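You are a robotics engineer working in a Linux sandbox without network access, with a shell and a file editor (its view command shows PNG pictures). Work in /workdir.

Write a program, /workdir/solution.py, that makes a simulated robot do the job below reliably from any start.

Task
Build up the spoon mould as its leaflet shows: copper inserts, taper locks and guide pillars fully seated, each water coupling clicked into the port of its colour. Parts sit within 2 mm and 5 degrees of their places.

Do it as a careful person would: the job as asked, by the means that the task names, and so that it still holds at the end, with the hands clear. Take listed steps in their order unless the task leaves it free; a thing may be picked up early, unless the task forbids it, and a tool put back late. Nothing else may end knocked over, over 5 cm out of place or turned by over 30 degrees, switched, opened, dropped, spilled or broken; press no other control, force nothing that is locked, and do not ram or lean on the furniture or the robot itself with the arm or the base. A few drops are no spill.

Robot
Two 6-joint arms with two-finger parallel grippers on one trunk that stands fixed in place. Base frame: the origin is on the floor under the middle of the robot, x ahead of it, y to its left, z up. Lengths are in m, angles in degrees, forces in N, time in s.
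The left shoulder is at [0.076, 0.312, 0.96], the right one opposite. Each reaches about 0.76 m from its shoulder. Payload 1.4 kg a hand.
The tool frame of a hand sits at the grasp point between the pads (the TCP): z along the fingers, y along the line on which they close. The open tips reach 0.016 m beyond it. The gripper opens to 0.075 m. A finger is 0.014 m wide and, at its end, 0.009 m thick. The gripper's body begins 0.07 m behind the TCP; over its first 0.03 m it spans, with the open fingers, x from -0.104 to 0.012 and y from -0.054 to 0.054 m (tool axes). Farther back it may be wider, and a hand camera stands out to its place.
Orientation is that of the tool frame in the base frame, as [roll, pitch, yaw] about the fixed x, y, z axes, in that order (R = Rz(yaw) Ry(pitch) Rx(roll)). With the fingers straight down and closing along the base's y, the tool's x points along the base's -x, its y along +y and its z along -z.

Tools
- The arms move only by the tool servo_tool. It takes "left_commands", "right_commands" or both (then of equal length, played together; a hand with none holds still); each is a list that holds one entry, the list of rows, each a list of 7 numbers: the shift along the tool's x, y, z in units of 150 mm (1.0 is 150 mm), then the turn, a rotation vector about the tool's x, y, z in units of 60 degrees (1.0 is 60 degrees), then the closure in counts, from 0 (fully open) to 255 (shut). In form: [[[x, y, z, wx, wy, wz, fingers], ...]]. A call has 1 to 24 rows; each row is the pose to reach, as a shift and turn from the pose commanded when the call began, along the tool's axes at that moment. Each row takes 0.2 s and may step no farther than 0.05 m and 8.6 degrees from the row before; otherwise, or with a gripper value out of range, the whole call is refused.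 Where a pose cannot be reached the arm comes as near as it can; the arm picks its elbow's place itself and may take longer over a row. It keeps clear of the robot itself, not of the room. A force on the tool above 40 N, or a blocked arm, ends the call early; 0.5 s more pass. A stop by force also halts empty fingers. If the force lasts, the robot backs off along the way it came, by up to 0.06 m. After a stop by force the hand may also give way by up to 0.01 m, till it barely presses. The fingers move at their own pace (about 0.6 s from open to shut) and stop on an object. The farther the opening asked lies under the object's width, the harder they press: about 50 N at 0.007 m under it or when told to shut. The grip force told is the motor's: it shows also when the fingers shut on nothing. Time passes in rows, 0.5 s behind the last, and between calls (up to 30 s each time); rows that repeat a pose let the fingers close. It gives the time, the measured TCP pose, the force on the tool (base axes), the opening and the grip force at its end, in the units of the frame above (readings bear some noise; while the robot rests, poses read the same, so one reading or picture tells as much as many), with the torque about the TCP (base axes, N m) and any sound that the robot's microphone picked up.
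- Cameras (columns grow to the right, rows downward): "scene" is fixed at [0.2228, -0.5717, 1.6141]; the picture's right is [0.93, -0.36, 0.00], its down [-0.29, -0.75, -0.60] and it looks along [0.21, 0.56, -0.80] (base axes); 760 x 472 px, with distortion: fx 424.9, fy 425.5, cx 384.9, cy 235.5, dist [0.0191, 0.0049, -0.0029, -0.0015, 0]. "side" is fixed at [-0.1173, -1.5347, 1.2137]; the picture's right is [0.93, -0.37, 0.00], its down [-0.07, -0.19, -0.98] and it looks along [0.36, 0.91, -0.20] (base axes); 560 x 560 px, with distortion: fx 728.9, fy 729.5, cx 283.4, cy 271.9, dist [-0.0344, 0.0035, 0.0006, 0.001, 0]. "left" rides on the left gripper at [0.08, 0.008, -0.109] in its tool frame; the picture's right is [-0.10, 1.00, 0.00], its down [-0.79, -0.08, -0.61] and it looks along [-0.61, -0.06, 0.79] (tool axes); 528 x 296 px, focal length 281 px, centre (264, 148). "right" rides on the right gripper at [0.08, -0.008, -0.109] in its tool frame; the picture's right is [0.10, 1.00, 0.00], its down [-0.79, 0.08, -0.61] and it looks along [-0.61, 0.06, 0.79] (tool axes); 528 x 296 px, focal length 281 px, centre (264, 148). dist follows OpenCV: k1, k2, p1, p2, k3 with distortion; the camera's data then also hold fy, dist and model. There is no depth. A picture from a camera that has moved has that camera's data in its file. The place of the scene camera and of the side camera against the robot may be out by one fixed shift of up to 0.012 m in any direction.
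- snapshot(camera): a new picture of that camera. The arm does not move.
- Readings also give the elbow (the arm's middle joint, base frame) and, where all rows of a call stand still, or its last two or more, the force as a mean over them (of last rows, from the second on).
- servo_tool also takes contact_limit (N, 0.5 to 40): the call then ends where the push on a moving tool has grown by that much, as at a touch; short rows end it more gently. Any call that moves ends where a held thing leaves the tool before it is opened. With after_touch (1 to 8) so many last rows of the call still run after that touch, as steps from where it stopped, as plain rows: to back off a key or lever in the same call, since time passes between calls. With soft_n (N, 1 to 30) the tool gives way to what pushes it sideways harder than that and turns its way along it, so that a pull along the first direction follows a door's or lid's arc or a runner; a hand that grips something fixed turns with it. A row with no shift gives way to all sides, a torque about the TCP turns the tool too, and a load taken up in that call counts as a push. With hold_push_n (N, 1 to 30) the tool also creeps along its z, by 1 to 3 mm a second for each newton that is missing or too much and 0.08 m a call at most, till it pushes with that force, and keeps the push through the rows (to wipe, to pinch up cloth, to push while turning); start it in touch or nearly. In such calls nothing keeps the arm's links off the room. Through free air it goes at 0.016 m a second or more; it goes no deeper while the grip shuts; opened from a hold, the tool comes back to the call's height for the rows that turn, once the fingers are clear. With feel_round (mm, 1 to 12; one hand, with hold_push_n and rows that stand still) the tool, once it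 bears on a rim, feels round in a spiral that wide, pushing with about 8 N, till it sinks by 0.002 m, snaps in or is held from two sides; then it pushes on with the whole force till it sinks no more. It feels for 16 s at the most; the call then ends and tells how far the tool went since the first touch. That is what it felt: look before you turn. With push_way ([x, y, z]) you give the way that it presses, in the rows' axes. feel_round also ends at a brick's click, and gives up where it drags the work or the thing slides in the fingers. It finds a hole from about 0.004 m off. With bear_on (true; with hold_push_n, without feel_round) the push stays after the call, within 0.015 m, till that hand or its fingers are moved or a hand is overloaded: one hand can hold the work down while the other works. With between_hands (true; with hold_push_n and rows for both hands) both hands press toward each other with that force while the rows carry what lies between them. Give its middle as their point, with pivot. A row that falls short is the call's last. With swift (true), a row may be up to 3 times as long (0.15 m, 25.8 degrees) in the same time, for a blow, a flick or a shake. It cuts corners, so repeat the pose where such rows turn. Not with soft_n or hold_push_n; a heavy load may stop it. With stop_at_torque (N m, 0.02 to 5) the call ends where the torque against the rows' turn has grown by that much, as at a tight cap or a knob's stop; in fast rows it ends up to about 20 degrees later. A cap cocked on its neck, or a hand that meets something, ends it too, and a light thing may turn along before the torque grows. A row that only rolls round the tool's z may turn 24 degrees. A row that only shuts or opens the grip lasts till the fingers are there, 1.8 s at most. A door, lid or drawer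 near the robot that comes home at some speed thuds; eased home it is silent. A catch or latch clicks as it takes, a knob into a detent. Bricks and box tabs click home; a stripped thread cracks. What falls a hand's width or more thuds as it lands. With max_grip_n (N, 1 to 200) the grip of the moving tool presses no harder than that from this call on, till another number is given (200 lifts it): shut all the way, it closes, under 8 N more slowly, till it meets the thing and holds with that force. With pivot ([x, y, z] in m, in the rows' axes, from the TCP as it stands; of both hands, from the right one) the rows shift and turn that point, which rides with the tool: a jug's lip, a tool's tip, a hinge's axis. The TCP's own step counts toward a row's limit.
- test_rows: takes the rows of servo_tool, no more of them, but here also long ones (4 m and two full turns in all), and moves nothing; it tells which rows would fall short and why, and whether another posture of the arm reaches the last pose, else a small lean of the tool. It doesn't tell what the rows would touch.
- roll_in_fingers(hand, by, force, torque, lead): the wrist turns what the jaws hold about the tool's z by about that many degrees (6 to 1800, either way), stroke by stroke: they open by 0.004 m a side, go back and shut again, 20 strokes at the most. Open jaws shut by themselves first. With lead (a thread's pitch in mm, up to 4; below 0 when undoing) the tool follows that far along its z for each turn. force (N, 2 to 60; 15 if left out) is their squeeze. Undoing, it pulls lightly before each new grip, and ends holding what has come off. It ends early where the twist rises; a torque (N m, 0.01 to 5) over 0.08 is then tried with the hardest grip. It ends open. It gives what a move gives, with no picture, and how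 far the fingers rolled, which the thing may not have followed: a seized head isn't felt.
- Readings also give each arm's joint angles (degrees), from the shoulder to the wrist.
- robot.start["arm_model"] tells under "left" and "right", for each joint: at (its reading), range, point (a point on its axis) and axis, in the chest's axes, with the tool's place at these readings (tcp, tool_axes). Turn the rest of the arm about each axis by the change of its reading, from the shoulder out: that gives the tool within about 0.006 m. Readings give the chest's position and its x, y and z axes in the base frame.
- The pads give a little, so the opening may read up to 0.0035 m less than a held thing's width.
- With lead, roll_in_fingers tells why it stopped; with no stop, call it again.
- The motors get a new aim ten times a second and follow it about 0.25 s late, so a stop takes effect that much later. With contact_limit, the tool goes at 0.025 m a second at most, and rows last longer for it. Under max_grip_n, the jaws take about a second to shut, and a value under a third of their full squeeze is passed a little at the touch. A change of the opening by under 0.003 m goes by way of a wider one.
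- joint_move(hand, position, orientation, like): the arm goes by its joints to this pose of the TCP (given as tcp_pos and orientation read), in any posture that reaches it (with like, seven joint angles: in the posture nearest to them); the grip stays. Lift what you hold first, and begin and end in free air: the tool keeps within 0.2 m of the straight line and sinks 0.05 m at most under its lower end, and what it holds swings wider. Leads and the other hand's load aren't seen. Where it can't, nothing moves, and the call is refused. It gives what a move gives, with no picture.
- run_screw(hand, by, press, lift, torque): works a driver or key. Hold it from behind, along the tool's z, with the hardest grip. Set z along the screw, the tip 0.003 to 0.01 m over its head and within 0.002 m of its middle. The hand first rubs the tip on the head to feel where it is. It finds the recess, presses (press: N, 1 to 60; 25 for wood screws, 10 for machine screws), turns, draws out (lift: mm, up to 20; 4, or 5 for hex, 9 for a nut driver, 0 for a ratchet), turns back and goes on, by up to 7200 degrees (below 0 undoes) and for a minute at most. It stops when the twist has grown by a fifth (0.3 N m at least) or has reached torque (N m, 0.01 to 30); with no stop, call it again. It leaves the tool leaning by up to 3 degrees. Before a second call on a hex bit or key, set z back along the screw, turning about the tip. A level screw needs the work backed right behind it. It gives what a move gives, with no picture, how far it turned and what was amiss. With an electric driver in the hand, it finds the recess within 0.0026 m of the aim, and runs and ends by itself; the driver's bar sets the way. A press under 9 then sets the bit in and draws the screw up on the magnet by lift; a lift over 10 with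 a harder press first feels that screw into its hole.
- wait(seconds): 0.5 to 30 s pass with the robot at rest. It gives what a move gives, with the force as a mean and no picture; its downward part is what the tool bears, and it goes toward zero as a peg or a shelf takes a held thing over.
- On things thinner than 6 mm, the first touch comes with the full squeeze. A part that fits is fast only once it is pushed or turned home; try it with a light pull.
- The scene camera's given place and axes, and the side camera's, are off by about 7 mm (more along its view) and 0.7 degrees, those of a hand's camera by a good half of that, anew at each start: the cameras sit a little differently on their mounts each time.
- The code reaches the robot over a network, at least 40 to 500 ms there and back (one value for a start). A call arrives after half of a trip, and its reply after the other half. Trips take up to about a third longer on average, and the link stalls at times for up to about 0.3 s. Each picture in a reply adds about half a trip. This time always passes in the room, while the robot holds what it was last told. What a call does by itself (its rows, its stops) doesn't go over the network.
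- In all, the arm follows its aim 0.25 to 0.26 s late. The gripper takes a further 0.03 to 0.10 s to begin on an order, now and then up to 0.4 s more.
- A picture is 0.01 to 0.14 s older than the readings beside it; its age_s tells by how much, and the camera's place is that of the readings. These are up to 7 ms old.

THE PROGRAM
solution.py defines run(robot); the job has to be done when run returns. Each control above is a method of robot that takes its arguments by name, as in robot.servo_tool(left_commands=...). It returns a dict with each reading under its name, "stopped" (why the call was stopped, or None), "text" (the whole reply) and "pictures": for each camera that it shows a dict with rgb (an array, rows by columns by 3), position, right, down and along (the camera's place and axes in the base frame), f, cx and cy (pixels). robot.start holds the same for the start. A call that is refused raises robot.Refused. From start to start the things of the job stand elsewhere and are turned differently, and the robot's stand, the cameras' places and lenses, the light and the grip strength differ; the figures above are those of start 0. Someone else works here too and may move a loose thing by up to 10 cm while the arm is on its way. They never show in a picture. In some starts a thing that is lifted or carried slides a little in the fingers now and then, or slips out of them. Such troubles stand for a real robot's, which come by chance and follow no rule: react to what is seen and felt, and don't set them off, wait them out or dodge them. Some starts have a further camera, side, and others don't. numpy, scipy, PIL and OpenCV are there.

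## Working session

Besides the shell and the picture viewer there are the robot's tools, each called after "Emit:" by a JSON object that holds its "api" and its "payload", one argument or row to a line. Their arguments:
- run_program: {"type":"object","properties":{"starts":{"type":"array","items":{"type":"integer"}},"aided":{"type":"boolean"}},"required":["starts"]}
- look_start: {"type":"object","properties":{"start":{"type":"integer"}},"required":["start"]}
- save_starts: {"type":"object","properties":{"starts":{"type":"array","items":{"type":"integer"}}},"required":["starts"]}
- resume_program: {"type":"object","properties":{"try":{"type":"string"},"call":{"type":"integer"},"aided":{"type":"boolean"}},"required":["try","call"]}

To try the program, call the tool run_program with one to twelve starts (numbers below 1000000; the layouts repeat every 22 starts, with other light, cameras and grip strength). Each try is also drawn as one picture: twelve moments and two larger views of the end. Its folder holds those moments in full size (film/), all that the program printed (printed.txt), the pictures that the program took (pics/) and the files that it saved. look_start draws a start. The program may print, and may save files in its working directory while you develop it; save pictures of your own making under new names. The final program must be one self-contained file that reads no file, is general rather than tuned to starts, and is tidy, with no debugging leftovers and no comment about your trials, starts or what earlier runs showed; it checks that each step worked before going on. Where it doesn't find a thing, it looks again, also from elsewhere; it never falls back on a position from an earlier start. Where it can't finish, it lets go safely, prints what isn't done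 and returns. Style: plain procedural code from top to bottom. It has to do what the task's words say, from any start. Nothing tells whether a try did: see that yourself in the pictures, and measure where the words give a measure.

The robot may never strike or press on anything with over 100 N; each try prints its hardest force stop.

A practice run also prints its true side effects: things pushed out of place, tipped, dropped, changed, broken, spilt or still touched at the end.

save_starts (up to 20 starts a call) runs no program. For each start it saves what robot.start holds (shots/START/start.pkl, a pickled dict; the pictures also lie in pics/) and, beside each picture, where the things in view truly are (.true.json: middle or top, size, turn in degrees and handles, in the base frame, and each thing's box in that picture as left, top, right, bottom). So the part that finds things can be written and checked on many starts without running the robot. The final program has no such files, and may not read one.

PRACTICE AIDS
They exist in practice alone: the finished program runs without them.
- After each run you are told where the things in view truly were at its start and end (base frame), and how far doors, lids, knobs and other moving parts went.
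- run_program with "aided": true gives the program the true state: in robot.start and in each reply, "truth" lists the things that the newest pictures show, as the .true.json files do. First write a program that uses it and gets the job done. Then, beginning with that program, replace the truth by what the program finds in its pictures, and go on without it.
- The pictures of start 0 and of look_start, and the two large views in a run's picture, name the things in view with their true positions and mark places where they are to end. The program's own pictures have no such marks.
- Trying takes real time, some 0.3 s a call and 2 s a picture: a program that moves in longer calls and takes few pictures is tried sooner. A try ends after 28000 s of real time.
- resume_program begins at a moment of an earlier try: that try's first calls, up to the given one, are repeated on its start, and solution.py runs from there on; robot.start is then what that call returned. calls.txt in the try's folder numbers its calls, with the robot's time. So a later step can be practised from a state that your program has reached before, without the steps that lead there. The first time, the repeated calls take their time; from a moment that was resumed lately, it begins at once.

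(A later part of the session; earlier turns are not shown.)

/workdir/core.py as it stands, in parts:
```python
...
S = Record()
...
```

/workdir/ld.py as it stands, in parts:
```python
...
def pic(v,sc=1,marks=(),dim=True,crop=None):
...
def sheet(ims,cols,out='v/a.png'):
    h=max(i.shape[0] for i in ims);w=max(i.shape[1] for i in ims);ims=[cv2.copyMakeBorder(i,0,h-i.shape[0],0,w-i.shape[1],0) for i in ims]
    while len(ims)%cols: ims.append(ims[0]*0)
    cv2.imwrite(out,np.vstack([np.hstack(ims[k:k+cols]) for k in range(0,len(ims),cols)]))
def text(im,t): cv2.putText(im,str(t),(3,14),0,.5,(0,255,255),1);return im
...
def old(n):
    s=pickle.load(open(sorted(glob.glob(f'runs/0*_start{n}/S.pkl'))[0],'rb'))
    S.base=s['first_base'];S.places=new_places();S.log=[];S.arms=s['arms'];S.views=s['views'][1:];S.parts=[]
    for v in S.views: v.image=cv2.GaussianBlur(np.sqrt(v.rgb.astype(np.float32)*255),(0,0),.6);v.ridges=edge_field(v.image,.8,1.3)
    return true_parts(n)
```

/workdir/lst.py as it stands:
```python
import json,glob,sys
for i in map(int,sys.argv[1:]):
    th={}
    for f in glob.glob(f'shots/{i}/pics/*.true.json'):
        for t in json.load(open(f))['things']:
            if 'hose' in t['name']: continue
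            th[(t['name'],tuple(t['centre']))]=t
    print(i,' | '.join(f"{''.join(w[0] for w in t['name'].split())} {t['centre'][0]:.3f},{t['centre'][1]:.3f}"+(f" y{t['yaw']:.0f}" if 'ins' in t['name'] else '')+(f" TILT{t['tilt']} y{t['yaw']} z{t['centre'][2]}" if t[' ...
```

```bash
cd /workdir; cat src/6_room.py src/7_plan.py src/8_work.py src/9_test.py
```

```text
# ---------------------------------------------------------------- keeping clear

# The robot's beam and the feet of its arms, with a berth (base frame, mm).
TRUNK = [((-100, -460, 600), (195, 460, 850)), ((-30, 220, 850), (150, 380, 1040)), ((-30, -380, 850), (150, -220, 1040))]
# The leaflet's face in a frame of its own, whose z runs up the sheet from the middle of its lower edge.
LEAFLET, LEAFLET_LEAN = ((0, -210, 0), (60, 210, 297)), 27


def filled(low, high, spacing):
    """Points all over the faces of a box."""
    axes = [np.linspace(a, b, max(2, math.ceil((b - a) / spacing) + 1)) for a, b in zip(low, high)]
    points = np.stack(np.meshgrid(*axes), -1).reshape(-1, 3)
    return points[((points == low) | (points == high)).any(1)]


def finger_points():
    """Points on the wedge of one finger (mm)."""
    points = []
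    for z in (16, 11, 5, -2, -10, -20, -30, -42, -55, -70):
        far, thick = max(-7 - 1.1 * (16 - z), -100), np.interp(z, [-47, -11, 16], [23, 9, 6])
        points += [(x, y, z) for x in np.linspace(7, far, 3 + (16 - z) // 14) for y in (0, thick)]
    return np.array(points)


FINGER_POINTS = finger_points()
BODY_POINTS = np.vstack([filled((-104, -56, -100), (12, 56, -70), 15), filled((-80, -36, -200), (-8, 36, -100), 24),
                         filled((14, -8, -126), (80, 8, -114), 16),
                         filled((-21, -13, -21), (21, 13, -1), 14) @ rot_y(-38).T[[1, 0, 2]] + [80, 0, -109]])


def fingers_at(width):
    finger = FINGER_POINTS * MM + [0, width / 2, 0]
    return np.vstack([finger, finger * [1, -1, 1]])


def hand_points(width):
    return np.vstack([fingers_at(width), BODY_POINTS * MM])


def block(pose, low, high, round_=False):
    """An obstacle: a box in a frame of its own (mm), or the upright cylinder inside that box."""
    middle = apply(pose, np.add(low, high) / 2 * MM)
    return Record(inward=inverse(frame(pose[:3, :3], middle)), middle=middle, half=np.subtract(high, low) / 2 * MM, round=round_)


def arm_blocks(arm):
    """An arm as obstacles, with the berth that the robot itself insists on."""
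    M, (elbow, wrist, _) = tool_pose(arm), links(arm.side, arm.q)
    along = rot_z(bearing(wrist - elbow)) @ rot_y(-math.degrees(math.asin((wrist - elbow)[2] / FOREARM)))
    return [block(M, (-130, -80, -260), (40, 80, -45)), block(M, (-70, -70, -45), (30, 70, 40)),
            block(M, (40, -45, -150), (125, 45, -75)), block(arm.base @ frame(along, elbow), (-60, -65, -75), (310, 65, 65))]


def obstacles(arm=None, without=None):
    """All that an arm has to keep clear of."""
    things = [block(np.eye(4), *box) for box in [PLATE, RUNNER, MANIFOLD, BED] + RACKS + NEIGHBOURS]
    things += [block(S.base, *box) for box in TRUNK]
    things += arm_blocks(other_arm(arm)) if arm else []
    things.append(block(S.leaflet, *LEAFLET))
    for part in S.parts:
        if part is not without and part.pose is not None:
            things += [block(part.pose, *box, part.kind != 'insert') for box in part.shape.boxes]
    return things


def clearance(points, things, enough=0.03, floor=TABLE):
    """Smallest distance from the points to the table or a thing, up to what is enough."""
    least = min(enough, points[:, 2].min() - floor)
    low, high = points.min(0), points.max(0)
    for thing in things:
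        if length(np.clip(thing.middle, low, high) - thing.middle) < length(thing.half) + least:
            local = np.abs(apply(thing.inward, points))
            if thing.round:
                out = np.c_[length(local[:, :2]) - thing.half[0], local[:, 2] - thing.half[2]]
            else:
                out = local - thing.half
            least = min(least, (length(np.maximum(out, 0)) + np.minimum(out.max(1), 0)).min())
    return least


def carried_points(arm):
    points = hand_points(arm.width)
    return points if arm.held is None else np.vstack([points, apply(arm.held.in_hand, arm.held.shape.points)])


def reach_near(arm, M):
    """Joint angles for a pose, with the hand leaning farther out if that is what it takes; or None."""
    for extra in (0, 2, 4, 7, 10, 14, 19, 25, -5, -10, -20):
        q = joints_for(arm, M @ frame(rot_y(-extra)))
        if q is not None:
            return q
    return None


def upright_path(arm, M, rise):
    """Joint angles on the way straight up from a pose, or None."""
    heights = np.linspace(0, rise, 1 + math.ceil(rise / 0.025))[1:]
    path = [reach_near(arm, shifted(M, UP * height)) for height in heights]
    return None if any(q is None for q in path) else path


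def route(arm, goal):
    """Up, across and down to the goal's joint angles, no higher than the things on the way demand."""
    here, there, points, things = tool_pose(arm), tool_pose(arm, goal), carried_points(arm), obstacles(arm, arm.held)
    ends = [clearance(apply(M, points), things) for M in (here, there)]
    best, best_room = joint_line(arm.q, goal), -1.0
    for height in np.arange(min(here[2, 3], there[2, 3]), 0.26, 0.02):
        up, down = (upright_path(arm, M, max(0.0, height - M[2, 3])) for M in (here, there))
        if up is None or down is None:
            continue
        start, end = ([arm.q] + up)[-1], ([goal] + down)[-1]
        room = min(clearance(apply(tool_pose(arm, q), points), things) for q in [start] + joint_line(start, end, 2.5))
        if room > best_room:
            best, best_room = up + joint_line(start, end) + ([goal] + down)[-2::-1], room
        if room > 0.022 or (room > 0.8 * min(ends) > 0.004 and np.abs(end - start).max() < 6):
            break
    return best


def travel(arm, goal):
    path = route(arm, goal)
    arm.fix = np.eye(4)
    return follow(arm, path)


def rest_pose(arm):
    return frame(hand_axes(0, 0), [0.25, 0.42 * arm.side, 1.0])


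def park(arm):
    goal = backward(arm.side, rest_pose(arm))
    if np.abs(arm.q - goal).max() > 6:
        travel(arm, goal)


def viewpoint(arm, target, distance, steepness, swing=0.0, heading=None):
    """Joint angles from which the hand's camera sees the target just below the fingers, or None.

    It looks down by about `steepness`, along `heading` or else turned by `swing` from straight out.
    """
    heading = bearing(target - shoulder_of(arm)) + swing if heading is None else heading
    ray = np.array([0, -0.22, 1]) / math.hypot(0.22, 1)
    points, things = carried_points(arm), obstacles(arm, arm.held)
    changes = [(abs(a) / 20 + abs(b) / 10 + abs(c - 1) / 0.2, a, b, c) for a in span(60, 15) for b in span(30, 5)
               for c in (0.85, 1, 1.15, 1.3, 1.5, 1.8)]
    for _, a, b, c in sorted(changes):
        R = hand_axes(heading + a, 65 - steepness - b) @ arm.mount[:3, :3]
        M = frame(R, target - R @ ray * distance * c) @ inverse(arm.mount)
        q = joints_for(arm, M)
        if q is not None and steepness + b > 10 and clearance(apply(M, points), things, 0.05) > S.caution:
            return q
    return None


# ---------------------------------------------------------------- choosing grips

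GRIP_POINT = np.array([0.002, 0.0, 0.011])
# For each kind: how high on it the fingertips may be (mm), how wide it is there, and how deep it sinks into its place.
TIP_HEIGHTS = {'insert': [17.5], 'lock': [12], 'red': [17], 'blue': [17], 'pillar': [40, 52], 'thick': [40, 52]}
GRIP_WIDTH = {'insert': 0.062, 'lock': 0.0265, 'red': 0.020, 'blue': 0.020, 'pillar': 0.016, 'thick': 0.020}
SEAT_DEPTH = {'insert': 0.013, 'lock': 0.012, 'red': 0.014, 'blue': 0.014, 'pillar': 0.0255, 'thick': 0.0255}


def side_hold(spin, tilt, tip_height):
    """The hand's pose in a part's frame, with the lowest corner of the fingers this high (mm) on the part."""
    R = hand_axes(spin, tilt)
    drop = max((R @ (GRIP_POINT - [x, 0, 0.016]))[2] for x in (0.007, -0.007))
    return frame(R, UP * (tip_height * MM + drop) - R @ GRIP_POINT)


def mouth_pose(place):
    """A part's pose just as it enters its place."""
    return frame(rot_z(math.copysign(90, place.mouth[1])), place.mouth * MM)


def strain(arm, M, width, things):
    """How awkward a pose of the hand is: near to things, or to the end of the arm's reach. Infinite if impossible."""
    q = joints_for(arm, M)
    if q is None:
        return math.inf
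    fingers = clearance(apply(M, fingers_at(width)), things, 0.010, TABLE - 0.008)
    body = clearance(apply(M, BODY_POINTS * MM), things, 0.025)
    if fingers < 0 or body < 0.003:
        return math.inf
    limits = np.maximum(0, 12 - np.minimum(q - JOINT_LOW, JOINT_HIGH - q)).sum()
    return ((0.010 - fingers) / 0.005) ** 2 + ((0.025 - body) / 0.010) ** 2 + (max(0, 60 - q[2]) / 12) ** 2 + (limits / 6) ** 2


def way_in(arm, M, width, things):
    """The strain of coming to a pose from the best direction, and the pose to come from."""
    best, there = (math.inf, None), strain(arm, M, width, things)
    if there < math.inf and upright_path(arm, M, 0.05) is not None:
        for extra, way in ((0, -M[:3, 2]), (0.3, UP - M[:3, 2]), (0.6, UP)):
            way = way / length(way)
            cost = extra + max([there] + [strain(arm, shifted(M, way * back), width, things) for back in (0.012, 0.028, 0.05)])
            best = min(best, (cost, shifted(M, way * 0.05)), key=lambda pair: pair[0])
            if cost == there + extra:
                break
    return best


def opening_for(kind):
    return min(0.075, GRIP_WIDTH[kind] + 0.016)


def spins_for(kind):
    return (90, -90) if kind == 'insert' else range(-180, 180, 15)


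def seat_strain(arm, place, hold, things):
    """Strain over the way from above the place down to where the fingers are near the mould."""
    M, kind = mouth_pose(place) @ hold, place.kind
    tips = apply(M, fingers_at(0))[:, 2].min() - max(place.mouth[2] * MM, 0.011 * (kind == 'insert'))
    deepest = min(SEAT_DEPTH[kind], tips - 0.005)
    return max(strain(arm, shifted(M, UP * up), GRIP_WIDTH[kind] + 0.008, things) for up in (-deepest, 0.008, 0.03))


def best_move(part, place):
    best, things = Record(cost=math.inf), obstacles(None, part)
    for arm in S.arms:
        for tilt in range(0, 61, 5):
            for tip in TIP_HEIGHTS[part.kind]:
                seats = {spin: seat_strain(arm, place, side_hold(spin, tilt, tip), things) for spin in spins_for(part.kind)}
                spin = min(seats, key=seats.get)
                if seats[spin] + tilt / 40 >= best.cost:
                    continue
                for pick_spin in [spin] if part.kind == 'insert' else spins_for(part.kind):
                    hold = side_hold(pick_spin, tilt, tip)
                    cost, before = way_in(arm, part.pose @ hold, opening_for(part.kind), things)
                    cost += seats[spin] + tilt / 40
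                    if cost < best.cost:
                        best = Record(cost=cost, arm=arm, part=part, place=place, hold=hold, before=before,
                                      goal=side_hold(spin, tilt, tip), note=(tilt, tip, pick_spin, spin))
    return best


# ---------------------------------------------------------------- taking and seating a part

def cover_hand(view, arm):
    """Take another arm's hand out of a view."""
    M, finger = tool_pose(arm), FINGER_POINTS + [0, arm.width / MM / 2, 0]
    for body in (finger, finger * [1, -1, 1], BODY_POINTS[BODY_POINTS[:, 0] <= 12], BODY_POINTS[BODY_POINTS[:, 0] > 12]):
        cover(view, apply(M, body * MM), 2)


def placed_view(arm):
    """A hand view that is put right by the mould in it, if enough of that shows."""
    view = hand_view(arm)
    for other in S.arms:
        if other is not arm and (apply(inverse(view.pose), apply(tool_pose(other), BODY_POINTS * MM))[:, 2] > 0.02).all():
            cover_hand(view, other)
    free = view.free.copy()
    for part in S.parts:
        if part.pose is not None and not part.seated and apply(inverse(view.pose), part.pose[:3, 3])[2] > 0.05:
            cover(view, apply(part.pose, part.shape.points), 3)
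    view.placed = sight_mould(view)
    view.free = free
    if view.placed:
        arm.fix = view.pose @ inverse(tool_pose(arm) @ arm.mount) @ arm.fix
    return view


def see_held(arm, views):
    """Measure how the part sits in the fingers."""
    part, hand = arm.held, tool_pose(arm)
    axes = hand @ frame(p=GRIP_POINT)
    moves = move_grid(axes, 0, span(6, 3), 0, span(0.006, 2 * MM), 0, span(0.006, 2 * MM))
    found = search(views, part.shape.outline, hand @ part.in_hand, moves, axes, [1, 5, 1, 0.004, 0.001, 0.004], 2)
    print('   held', round(found.share, 2), found.count, (untwist(inverse(axes) @ found.pose @ inverse(hand @ part.in_hand) @ axes) * np.repeat([57.3, 1000], 3)).round(1)) #DEV
    part.pose, part.in_hand = found.pose, inverse(hand) @ found.pose
    for view in views: view.marks = edge_pixels(view, part.shape.outline, part.pose)[1] #DEV
    return found


def refit(part, views):
    """Correct where a standing part is by new views of it."""
    axes = frame(p=part.pose[:3, 3])
    moves = move_grid(axes, 0, 0, span(6, 3) if part.kind == 'insert' else 0, span(0.012, 0.002), span(0.012, 0.002), 0)
    found = search(views, part.shape.outline, part.pose, moves, axes, [0.1, 0.1, 3, 0.003, 0.003, 0.0007], 3)
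    print('   refit', round(found.share, 2), found.count, (found.pose - part.pose)[:3, 3] / MM) #DEV
    for view in views: view.marks = edge_pixels(view, part.shape.outline, found.pose)[1] #DEV
    return found


def take(move):
    arm, part = move.arm, move.part
    arm.closure = closure_for(opening_for(part.kind))
    travel(arm, joints_for(arm, move.before))
    part.pose = refit(part, [placed_view(arm)]).pose
    grip = part.pose @ move.hold
    follow(arm, straight(arm, tool_pose(arm), grip))
    print('   at grip', untwist(inverse(grip) @ tool_pose(arm)) * np.repeat([57.3, 1000], 3)) #DEV
    part.in_hand = inverse(tool_pose(arm)) @ part.pose
    part.in_hand[1, 3] = 0
    set_grip(arm, 0)
    print('   shut', arm.width, arm.reply[arm.name + '_grasp_force']) #DEV
    arm.held = part


import pickle,glob,json,sys,time,os
np.set_printoptions(precision=2,suppress=True,linewidth=190)
def setup(robot):
    S.robot=robot;S.log=[];S.views=[];S.places=new_places();S.parts=[]
    S.arms=[new_arm('left',1),new_arm('right',-1)];S.leaflet=frame(rot_y(27),(.125,-.04,TABLE));S.caution=.045
    read(robot.start)
# target x, y (mm), distance, steepness, swing
SURVEY={'left':[(-20,30,.40,55,0),(-130,160,.34,72,-25),(70,190,.32,58,5),(-130,-60,.36,62,0),(70,0,.33,50,-10),(0,60,.24,30,25),(-20,100,.26,38,-45)],
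 'right':[(-20,-40,.40,55,0),(-130,-220,.34,72,25),(70,-240,.32,58,-5),(-130,0,.36,62,0),(70,-80,.33,50,10),(0,-60,.24,30,-25),(-20,-150,.26,38,45)]}
def survey():
    scene=make_view(S.robot.start['pictures']['scene']);M=find_mould(scene)
    for arm in S.arms: joint_move(arm,rest_pose(arm))
    scene.pose=inverse(M)@scene.pose;scene.arm=None;S.views.append(scene)
    S.base=inverse(frame(rot_z(bearing(M[:3,0])),[*M[:2,3],PLATE_HEIGHT]))
    for arm in S.arms: calibrate(arm)
    for arm in S.arms:
        for i,(x,y,d,st,sw) in enumerate(SURVEY[arm.name]):
            q=viewpoint(arm,np.array([x*MM,y*MM,TABLE/2]),d,st,sw)
            if q is None: print('noview',arm.name,i);continue
            travel(arm,q);v=hand_view(arm,margin=4 if i else 0)
            if i==0:
                measure_mount(arm,[v]);v.pose=tool_pose(arm)@arm.mount;cover_fingers(v,4)
            if sight_mould(v,lost=i<2) or sight_mould(v,lost=True): calibrate(arm)
        park(arm)
def dump(name='S.pkl'):
    vs=[Record(**{k:x for k,x in vars(v).items() if k not in('image','ridges')}) for v in S.views]
    for p in S.parts: p.shape=None
    pickle.dump({**{k:x for k,x in vars(S).items() if k!='robot'},'views':vs},open(name,'wb'))
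    for p in S.parts: p.shape=SHAPES[p.kind]
def restore(f):
    for k,x in pickle.load(open(f,'rb')).items(): setattr(S,k,x)
    for p in S.parts: p.shape=SHAPES[p.kind]
    for v in S.views:
        v.image=cv2.GaussianBlur(np.sqrt(v.rgb.astype(np.float32)*255),(0,0),.6);v.ridges=edge_field(v.image,.8,1.3)
KIND={'cavity insert':'insert','guide pillar':'pillar','thick guide pillar':'thick','taper lock':'lock','blue water coupling':'blue','red water coupling':'red'}
def true_mould():
    M=inverse(S.base)
    if abs(bearing(M[:3,0]))>20: return frame(rot_z(-45),[.443,-.159,.78])
    return frame(None,[round((M[0,3]-.025)/.05)*.05+.025,round(M[1,3]/.05)*.05,.78])
def true_parts(n):
    th={};B=inverse(true_mould())
    for f in glob.glob(f'/workdir/shots/{n%22}/pics/*.true.json'):
        for t in json.load(open(f))['things']:
            if t['name'] in KIND: th[tuple(t['centre'])]=t
    return [Record(kind=KIND[t['name']],shape=SHAPES[KIND[t['name']]],seated=False,in_hand=None,tilt=t['tilt'],pose=B@frame(rot_z(t['yaw']),np.array(t['centre'])-[0,0,t['size'][2]/2])) for k,t in sorted(th.items())]
def said(reply):
    extra=[l for l in reply['text'].split('\n') if l and not l.startswith(('time_s','left_','right_','chest')) and 'joints allow' not in l]
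    if extra: print('   SAID',reply['time_s'],' | '.join(extra)[:300])
def run(robot):
    S.robot=robot
    exec(open('/workdir/exp.py').read(),globals())
```

```bash
cd /workdir; cat ld.py; cat old/exp15.py; cat t9.py t10.py t13.py; ls runs; cat sub.py
```

```text
from core import *
import core
import pickle,glob,json,sys,time
np.set_printoptions(precision=2,suppress=True,linewidth=190)
def load(d):
    if isinstance(d,int): d=sorted(glob.glob(f'runs/0*_start{d}/S.pkl'))[0][:-6]
    elif '/' not in d: d=glob.glob(f'runs/{d}*')[0]
    core.restore(d+'/S.pkl');return S
def pic(v,sc=1,marks=(),dim=True,crop=None):
    im=v.rgb.copy()
    if dim: im[v.free==0]=im[v.free==0]*[.6,.4,.6]
    if crop is not None:
        c,w,h=crop;o=np.round(np.array(c)-np.array([w,h])/2/sc)
        im=cv2.warpAffine(im,np.array([[sc,0,-o[0]*sc+sc/2-.5],[0,sc,-o[1]*sc+sc/2-.5]]),(w,h),flags=cv2.INTER_CUBIC)
    else: im=cv2.resize(im,None,fx=sc,fy=sc,interpolation=cv2.INTER_CUBIC);o=0
    for U,col in marks:
        for u in U:
            if np.abs(u).max()<3000: cv2.circle(im,tuple(np.round(((u-o+.5)*sc-.5)*16).astype(int).tolist()),12,col,-1,cv2.LINE_AA,4)
    return np.ascontiguousarray((im[::-1,::-1] if getattr(v,'arm',None) else im)[:,:,::-1])
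def sheet(ims,cols,out='v/a.png'):
    h=max(i.shape[0] for i in ims);w=max(i.shape[1] for i in ims);ims=[cv2.copyMakeBorder(i,0,h-i.shape[0],0,w-i.shape[1],0) for i in ims]
    while len(ims)%cols: ims.append(ims[0]*0)
    cv2.imwrite(out,np.vstack([np.hstack(ims[k:k+cols]) for k in range(0,len(ims),cols)]))
def text(im,t): cv2.putText(im,str(t),(3,14),0,.5,(0,255,255),1);return im
HAVE=[0,1,2,3,5,7,10,11,14,15,18]
def old(n):
    s=pickle.load(open(sorted(glob.glob(f'runs/0*_start{n}/S.pkl'))[0],'rb'))
    S.base=s['first_base'];S.places=new_places();S.log=[];S.arms=s['arms'];S.views=s['views'][1:];S.parts=[]
    for v in S.views: v.image=cv2.GaussianBlur(np.sqrt(v.rgb.astype(np.float32)*255),(0,0),.6);v.ridges=edge_field(v.image,.8,1.3)
    return true_parts(n)
restore('/workdir/runs/011_start0/S.pkl');S.robot=S.robot;read(S.robot.start);S.parts=true_parts(0);S.views=[];S.log=[]
L,R=S.arms
def state(arm,name,place):
    P=tool_pose(arm)@arm.held.in_hand
    print('  ',name,'pos',P[:3,3]*1000-place.mouth,'rot',turn_vector(P@inverse(arm.goal))*57.3,'F',arm.reply[arm.name+'_ft_force'],'w',arm.width,arm.reply['stopped'] or '')
def push_to(arm,q,push,point):
    way=np.sign(q-arm.q)*(np.abs(q-arm.q)>.3);a=q+drag(arm,way)+give(arm,q,push,point)
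    drive(arm,[arm.aim+(a-arm.aim)*k for k in(.33,.67,1,1)])
def trial(pi,li,pushes=(0,4,10,18)):
    part,place=S.parts[pi],S.places[li]
    move=best_move(part,place);arm=move.arm;helper=other_arm(arm);print(part.kind,arm.name,move.note,move.cost)
    take(move)
    arm.goal=goal=mouth_pose(place)@move.goal@inverse(move.hold)
    up=.013 if part.kind=='insert' else .006
    travel(arm,joints_for(arm,shifted(goal,UP*(up+.006))@inverse(part.in_hand)));state(arm,'hover',place)
    part.pose=tool_pose(arm)@part.in_hand
    hd=bearing(tool_pose(arm)[:3,2]-tool_pose(arm)[:3,0]);S.caution=.02
    travel(helper,viewpoint(helper,place.mouth*MM+UP*.02,.32,30,heading=hd+arm.side*75))
    vs=[placed_view(arm),placed_view(helper)];print('   placed',[v.placed for v in vs],untwist(arm.fix)*np.repeat([57.3,1000],3))
    ih=part.in_hand;see_held(arm,vs[:1]);part.in_hand=ih;see_held(arm,vs);state(arm,'seen',place)
    follow(arm,straight(arm,tool_pose(arm),shifted(goal,UP*up)@inverse(part.in_hand),.003));state(arm,'low',place)
    tip=part.in_hand[:3,3];q=settle(arm,tip,place.mouth*MM);state(arm,'settled',place)
    d=q[1]-arm.q[1];q0=arm.q.copy()
    follow(arm,[q0+[0,x,0,0,0,0] for x in(.3*d,.6*d,d,d+.4,d+.8)],learning=0);state(arm,'down',place)
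    tips=apply(move.hold,fingers_at(0))[:,2].min()-(.011 if part.kind=='insert' else 0)
    deep=min(SEAT_DEPTH[part.kind],tips)
    path=straight(arm,tool_pose(arm),shifted(goal,-UP*deep)@inverse(part.in_hand),.005);qs=path[-1]
    follow(arm,path,learning=0);state(arm,'in',place);a0=arm.aim
    for push in pushes:
        a=a0+give(arm,qs,push,tip);drive(arm,[(a+arm.aim)/2,a,a]);state(arm,f'push{push}',place)
    part.pose=tool_pose(arm)@part.in_hand;arm.held=None;a=qs;drive(arm,[(a+arm.aim)/2,a]);arm.held=part;state(arm,'relax',place);arm.held=None
    v=placed_view(helper)
    set_grip(arm,GRIP_WIDTH[part.kind]+.008)
    follow(arm,upright_path(arm,tool_pose(arm),.05))
    part.pose=shifted(goal,-UP*SEAT_DEPTH[part.kind]);v=placed_view(helper)
    ol=lambda eye:(lambda e:e[e[:,2]>SEAT_DEPTH[part.kind]/MM+1])(part.shape.outline(eye))
    ax=frame(p=part.pose[:3,3]);f=search([v],ol,part.pose,move_grid(ax,0,0,0,0,0,np.arange(-.004,.02,.001)),ax,[1,1,1,.0005,.0005,.003],3);print('   final',f.share,f.pose[:3,3]*1000-place.mouth);v.marks=edge_pixels(v,ol,f.pose)[1]
    part.pose=f.pose;part.seated=True;place.part=part
    park(helper)
try:
    trial(3,0,());trial(4,5,(5,12));trial(6,7,(4,8,12,16,20,25));park(L);trial(0,9,(5,12))
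    park(R)
finally: dump()
from ld import *
load(sys.argv[1]);vs=S.views[int(sys.argv[2]):int(sys.argv[3])] if len(sys.argv)>2 else S.views
sheet([text(pic(v,1,[(getattr(v,'marks',[]),(255,0,0))],dim=False),i) for i,v in enumerate(vs)],3)
from ld import *
ims=[]
for n in map(int,sys.argv[1:]):
    s=pickle.load(open(sorted(glob.glob(f'runs/0*_start{n}/S.pkl'))[0],'rb'))
    y,x=np.meshgrid(np.arange(.4,-.55,-.0015),np.arange(.42,-.30,-.0015));P=np.dstack([x,y,0*x+TABLE]);C=[]
    for v in s['views'][1:]:
        U=project(v,P);c=sample(v.rgb,U).astype(np.float32);c[(sample(v.free,U)==0)|(apply(inverse(v.pose),P)[...,2]<.05)]=np.nan;C.append(c)
    C=np.array(C);g=np.nan_to_num(C[...,1]/(C[...,0]+C[...,2]+20),nan=-1);im=np.nan_to_num(np.take_along_axis(C,g.argmax(0)[None,...,None],0)[0]).astype(np.uint8)[...,::-1].copy()
    px=lambda a,b:(int((.4-b*MM)/.0015),int((.42-a*MM)/.0015))
    for lo,hi in [PLATE,BED,MANIFOLD,NEIGHBOUR]+RACKS: cv2.rectangle(im,px(*lo[:2]),px(*hi[:2]),(0,0,255),1)
    ims.append(text(im,n))
sheet(ims,2)
from ld import *
D={}
FIX=[PLATE,MANIFOLD,BED]+RACKS
for n in HAVE:
    T=old(n)
    for arm in('left','right'):
        vs=[v for v in S.views if v.arm.name==arm]
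        def col(P):
            o=[]
            for v in vs:
                U=project(v,P);ok=(sample(v.free,U)>0)&~hidden_by(FIX,P/MM,v.pose[:3,3]/MM);c=np.log(sample(cv2.blur(v.rgb.astype(np.float32),(2,2)),U)+6)[ok];o.append(np.c_[c[:,0]-c[:,1],c[:,2]-c[:,1],c[:,1]])
            return np.vstack(o)
        g=np.stack(np.meshgrid(np.arange(-.22,.1,.01),np.arange(-.33,.3,.01),[TABLE]),-1).reshape(-1,3);g=g[(g[:,0]<-.1)|(np.abs(g[:,1])>.26)];tb=col(g);ref=np.median(tb,0);D.setdefault('ref',[]).append(ref[None])
        D.setdefault('table',[]).append(tb-ref)
        D.setdefault('plate',[]).append(col(np.array([[x,y,.001] for x in(-.08,-.06,.06,.08) for y in(-.06,-.03,.03,.06)]))-ref)
        D.setdefault('bed',[]).append(col(np.array([[x,y,-.026] for x in(-.08,-.05,.05,.08) for y in(-.14,.165,.135)]))-ref)
        for p in T:
            if p.tilt: continue
            for z in {'insert':(8,23),'lock':(17,),'red':(7,23,39),'blue':(7,23,39)}.get(p.kind,(12,40,60)):
                D.setdefault((p.kind.replace('thick','pillar'),z),[]).append(col(apply(p.pose,np.array([[a,b,z] for a in(-2,2) for b in(-2,2)])*MM))-ref)
for k,d in D.items():
    d=np.vstack(d);print(str(k).ljust(16),len(d),*[np.percentile(d[:,i],[3,10,50,90,97]) for i in range(3)])
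002_start1
004_start0
005_start1
005_start10
006_start0
007_start22
008_start44
009_start0
009_start15
010_start1
010_start10
010_start11
010_start13
010_start14
010_start18
010_start2
010_start3
010_start5
010_start7
011_start0
012_start0
013_start0
014_start0
015_start0
016_start0
def sub(f,a,b):
    f='/workdir/src/'+f; s=open(f).read(); assert s.count(a)==1,(f,a[:60],s.count(a)); open(f,'w').write(s.replace(a,b))
```

View /workdir/start0/pics/000_scene.png

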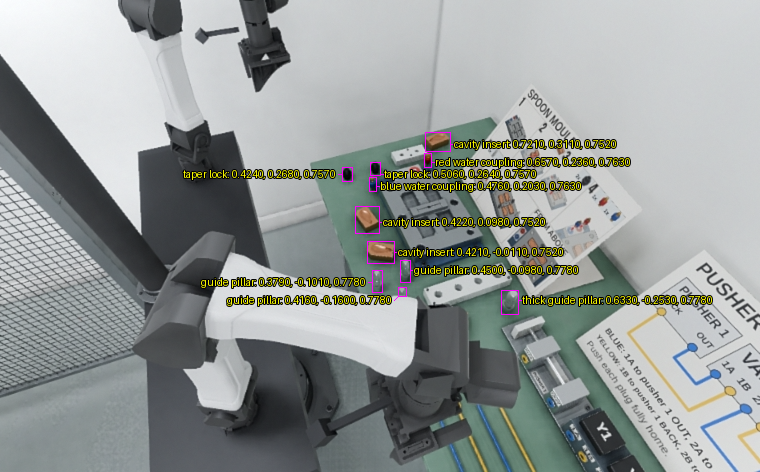

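```bash
cd /workdir; cat > t20.py <<'E'
from ld import *
T=old(int(sys.argv[1]))
sheet([text(pic(v,1,[],dim=True),i) for i,v in enumerate(S.views)],3)
E
python t20.py 7; python lst.py 7 | head -30
```

```text
7 bwc 0.548,0.197 TILT61 y143.0 z0.755 | ci 0.349,0.107 y70 | ci 0.355,-0.125 y-54 | ci 0.364,0.003 y-116 | ci 0.416,0.199 y-167 | gp 0.365,-0.211 | gp 0.389,-0.038 TILT94 y-95.0 z0.75 | gp 0.628,-0.005 | rwc 0.631,0.195 | tl 0.370,0.261 | tl 0.552,0.288 | tgp 0.742,-0.270
```

View /workdir/v/a.png

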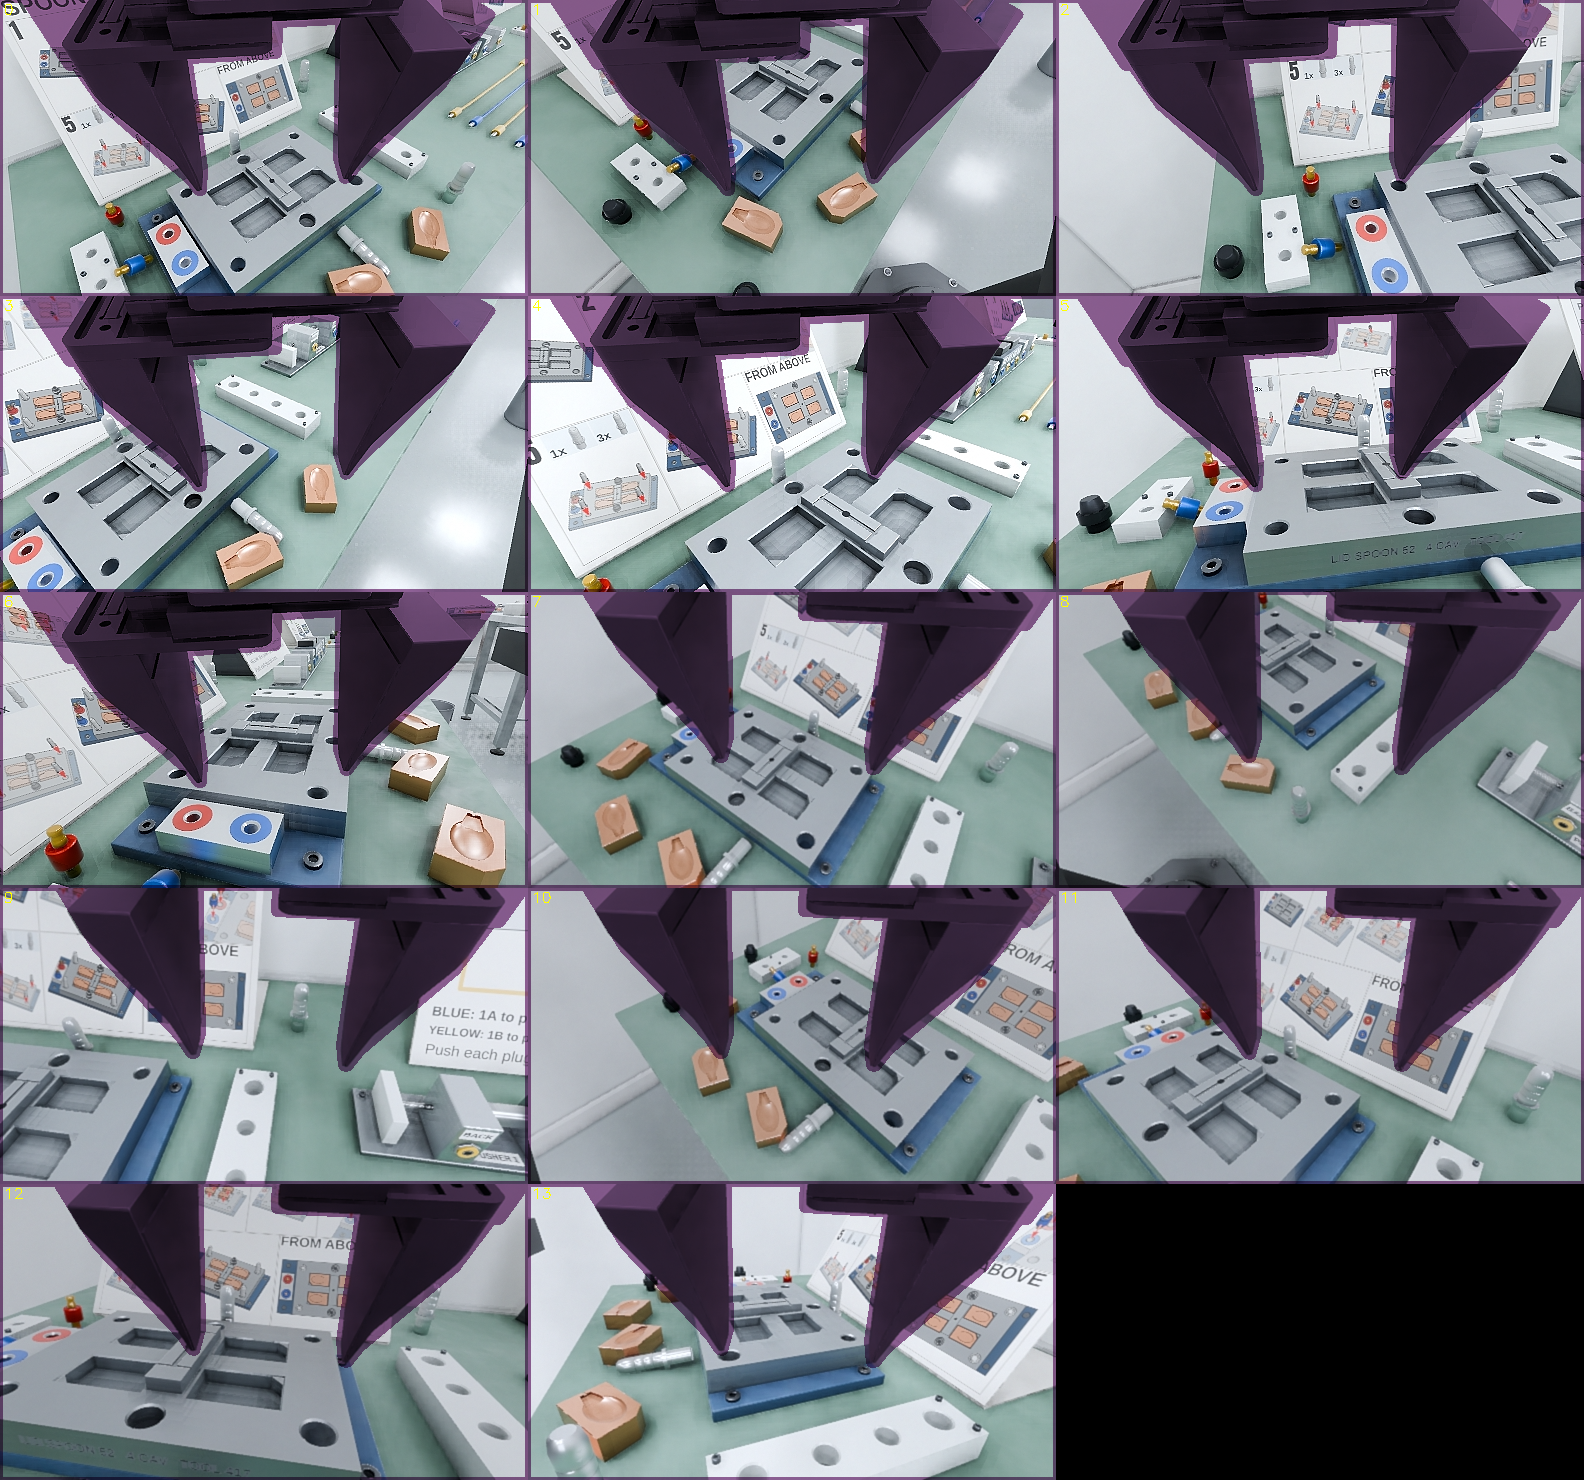

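```bash
cd /workdir; for d in runs/010_*; do echo $d $(stat -c %y $d/S.pkl | cut -c12-19) $(stat -c %y $d/printed.txt | cut -c12-19) $(ls $d/pics | head -1) $(stat -c %y $d/pics/$(ls $d/pics | head -1) | cut -c12-19); done; tail -3 runs/010_start7/calls.txt; tail -3 runs/015_start0/calls.txt; for n in $(seq 0 21); do python lst.py $n; done
```

```text
runs/010_start1 09:38:36 09:38:36 000_left.json 00:00:00
runs/010_start10 09:38:34 09:38:34 000_left.json 00:00:00
runs/010_start11 09:37:58 09:37:58 000_left.json 00:00:00
runs/010_start13 09:36:53 09:36:53 000_left.json 00:00:00
runs/010_start14 09:38:01 09:38:01 000_left.json 00:00:00
runs/010_start18 09:37:58 09:37:58 000_left.json 00:00:00
runs/010_start2 09:37:53 09:37:53 000_left.json 00:00:00
runs/010_start3 09:38:28 09:38:28 000_left.json 00:00:00
runs/010_start5 09:38:19 09:38:19 000_left.json 00:00:00
runs/010_start7 09:38:25 09:38:25 000_left.json 00:00:00
31 63.5 s servo_tool
32 63.6 s snapshot
33 67.8 s servo_tool
122 215.8 s snapshot
123 219.8 s servo_tool
124 224.4 s servo_tool
0 bwc 0.476,0.203 | ci 0.421,-0.011 y151 | ci 0.422,0.098 y101 | ci 0.510,-0.257 y62 | ci 0.721,0.311 y8 | gp 0.379,-0.101 | gp 0.416,-0.160 | gp 0.450,-0.098 | rwc 0.657,0.236 | tl 0.424,0.268 | tl 0.506,0.264 | tgp 0.633,-0.253
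1 bwc 0.438,0.233 | ci 0.331,0.075 y-86 | ci 0.345,-0.042 y-44 | ci 0.376,-0.304 y-140 | ci 0.391,0.099 y-87 | gp 0.628,-0.063 | gp 0.640,-0.122 | gp 0.653,-0.207 | rwc 0.383,0.250 | tl 0.357,0.167 | tl 0.661,0.275 | tgp 0.482,-0.336
2 bwc 0.479,0.282 | ci 0.351,-0.049 y179 | ci 0.369,0.223 y-66 | ci 0.417,-0.161 y138 | ci 0.628,0.189 y168 | gp 0.391,-0.274 | gp 0.507,-0.178 | gp 0.630,-0.007 | rwc 0.441,0.228 | tl 0.337,0.050 | tl 0.389,0.136 | tgp 0.495,-0.321
3 bwc 0.748,0.255 | ci 0.401,-0.076 y49 | ci 0.408,0.016 y137 | ci 0.413,0.170 y13 | ci 0.474,-0.302 y136 | gp 0.431,-0.146 | gp 0.584,-0.317 | gp 0.690,0.036 | rwc 0.543,0.224 | tl 0.382,0.250 | tl 0.544,0.277 | tgp 0.673,-0.173
4 bwc 0.416,0.241 | ci 0.403,0.105 y-15 | ci 0.428,-0.025 y-14 | ci 0.501,0.299 y-92 | ci 0.528,-0.265 y102 | gp 0.398,-0.224 | gp 0.473,0.111 | gp 0.602,-0.111 | rwc 0.679,0.157 | tl 0.400,0.177 | tl 0.580,0.331 | tgp 0.394,-0.103
5 bwc 0.386,0.289 | ci 0.347,0.110 y-56 | ci 0.359,-0.003 y36 | ci 0.387,-0.141 y132 | ci 0.640,0.090 y-80 | gp 0.501,-0.228 | gp 0.594,-0.060 | gp 0.648,0.008 | rwc 0.488,0.316 | tl 0.335,0.204 | tl 0.422,0.368 | tgp 0.648,-0.195
6 bwc 0.559,0.226 | ci 0.349,0.103 y149 | ci 0.422,-0.086 y34 | ci 0.424,-0.261 y152 | ci 0.440,0.235 y-28 | gp 0.469,-0.177 | gp 0.690,-0.290 | gp 0.697,-0.245 | rwc 0.699,0.268 | tl 0.512,0.269 | tl 0.696,0.203 | tgp 0.617,-0.287
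7 bwc 0.548,0.197 TILT61 y143.0 z0.755 | ci 0.349,0.107 y70 | ci 0.355,-0.125 y-54 | ci 0.364,0.003 y-116 | ci 0.416,0.199 y-167 | gp 0.365,-0.211 | gp 0.389,-0.038 TILT94 y-95.0 z0.75 | gp 0.628,-0.005 | rwc 0.631,0.195 | tl 0.370,0.261 | tl 0.552,0.288 | tgp 0.742,-0.270
8 bwc 0.471,0.314 | ci 0.402,-0.035 y-142 | ci 0.404,0.039 y170 | ci 0.418,0.248 y154 | ci 0.534,-0.249 y76 | gp 0.429,-0.242 | gp 0.592,-0.232 | gp 0.686,-0.037 | rwc 0.412,0.187 | tl 0.411,0.097 | tl 0.528,0.239 | tgp 0.729,-0.226
9 bwc 0.462,0.288 | ci 0.330,-0.138 y-47 | ci 0.368,-0.047 y-98 | ci 0.369,0.054 y145 | ci 0.420,-0.181 y2 | gp 0.433,-0.262 | gp 0.503,-0.299 | gp 0.648,-0.135 | rwc 0.348,0.284 | tl 0.391,0.175 | tl 0.407,0.237 | tgp 0.675,-0.255
10 bwc 0.689,0.047 | ci 0.373,0.277 y55 | ci 0.418,-0.124 y62 | ci 0.451,0.003 y-102 | ci 0.526,-0.262 y60 | gp 0.459,-0.259 | gp 0.704,-0.153 | gp 0.723,-0.197 | rwc 0.487,0.283 | tl 0.436,0.207 | tl 0.523,0.341 | tgp 0.689,-0.097
11 bwc 0.556,0.185 TILT90 y-68.0 z0.75 | ci 0.337,0.157 y-165 | ci 0.345,-0.098 y-70 | ci 0.363,0.009 y-167 | ci 0.377,-0.299 y37 | gp 0.400,-0.116 | gp 0.604,-0.192 | gp 0.693,-0.244 | rwc 0.406,0.238 | tl 0.454,0.278 | tl 0.684,0.268 | tgp 0.514,-0.157
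12 bwc 0.639,0.320 | ci 0.373,0.042 y171 | ci 0.380,0.238 y-58 | ci 0.385,-0.092 y147 | ci 0.491,-0.297 y-134 | gp 0.391,-0.218 | gp 0.607,-0.115 | gp 0.633,0.004 | rwc 0.502,0.237 | tl 0.368,0.153 | tl 0.423,0.315 | tgp 0.336,-0.234
13 bwc 0.650,0.218 TILT90 y-73.0 z0.75 | ci 0.354,-0.237 y-139 | ci 0.362,0.093 y-7 | ci 0.368,0.237 y136 | ci 0.396,-0.127 y151 | gp 0.324,-0.163 | gp 0.545,-0.236 | gp 0.648,-0.061 | rwc 0.378,0.327 | tl 0.455,0.255 | tl 0.641,0.037 | tgp 0.451,-0.275
14 bwc 0.477,0.273 | ci 0.487,0.055 y-10 | ci 0.488,0.155 y-143 | ci 0.513,-0.160 y-39 | ci 0.568,0.278 y-146 | gp 0.428,-0.109 | gp 0.509,-0.295 | gp 0.615,-0.273 | rwc 0.476,-0.067 | tl 0.438,-0.006 | tl 0.692,0.193 | tgp 0.805,-0.292
15 bwc 0.647,-0.078 | ci 0.282,-0.105 y-31 | ci 0.322,-0.032 y134 | ci 0.379,0.028 y-152 | ci 0.489,0.119 y-23 | gp 0.424,-0.352 | gp 0.452,-0.002 | gp 0.491,-0.282 | ml 0.622,-0.335 | rwc 0.535,0.073 | tl 0.570,0.032 | tl 0.740,-0.072 | tgp 0.403,-0.484
16 bwc 0.506,0.279 | ci 0.332,0.368 y77 | ci 0.369,-0.115 y81 | ci 0.375,-0.210 y87 | ci 0.383,0.242 y-90 | gp 0.485,-0.230 | gp 0.567,-0.189 | gp 0.663,-0.236 | rwc 0.629,0.186 | tl 0.347,0.020 | tl 0.431,0.341 | tgp 0.575,-0.057
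17 bwc 0.563,0.179 | ci 0.355,0.051 y-75 | ci 0.370,-0.136 y58 | ci 0.381,0.183 y47 | ci 0.407,-0.315 y-31 | gp 0.519,-0.310 | gp 0.638,-0.078 | gp 0.698,-0.256 | rwc 0.644,0.213 | tl 0.366,0.257 | tl 0.368,-0.021 | tgp 0.530,-0.180
18 bwc 0.408,0.285 | ci 0.409,-0.155 y-154 | ci 0.420,-0.085 y6 | ci 0.420,-0.006 y-53 | ci 0.484,0.281 y-8 | gp 0.526,-0.296 | gp 0.622,-0.138 | gp 0.691,0.007 | rwc 0.476,0.181 | tl 0.497,0.344 | tl 0.790,0.302 | tgp 0.489,-0.216
19 bwc 0.606,0.335 | ci 0.337,-0.101 y89 | ci 0.362,0.141 y-88 | ci 0.387,-0.265 y121 | ci 0.418,0.288 y0 | gp 0.398,-0.141 | gp 0.604,-0.242 | gp 0.637,0.024 | rwc 0.385,0.207 | tl 0.319,0.043 | tl 0.491,0.263 | tgp 0.629,0.156
20 bwc 0.315,0.218 | ci 0.325,-0.179 y67 | ci 0.367,-0.053 y-23 | ci 0.370,0.046 y114 | ci 0.377,0.267 y-104 | gp 0.465,-0.093 | gp 0.631,-0.074 | gp 0.715,-0.066 | rwc 0.476,0.286 | tl 0.357,0.362 | tl 0.470,0.369 | tgp 0.444,-0.235
21 bwc 0.595,0.271 | ci 0.377,0.041 y-146 | ci 0.418,-0.046 y-70 | ci 0.423,0.156 y-136 | ci 0.441,-0.196 y53 | gp 0.552,-0.262 | gp 0.687,-0.164 | gp 0.691,-0.227 | rwc 0.518,0.201 | tl 0.405,0.231 | tl 0.446,0.041 | tgp 0.439,-0.308
```

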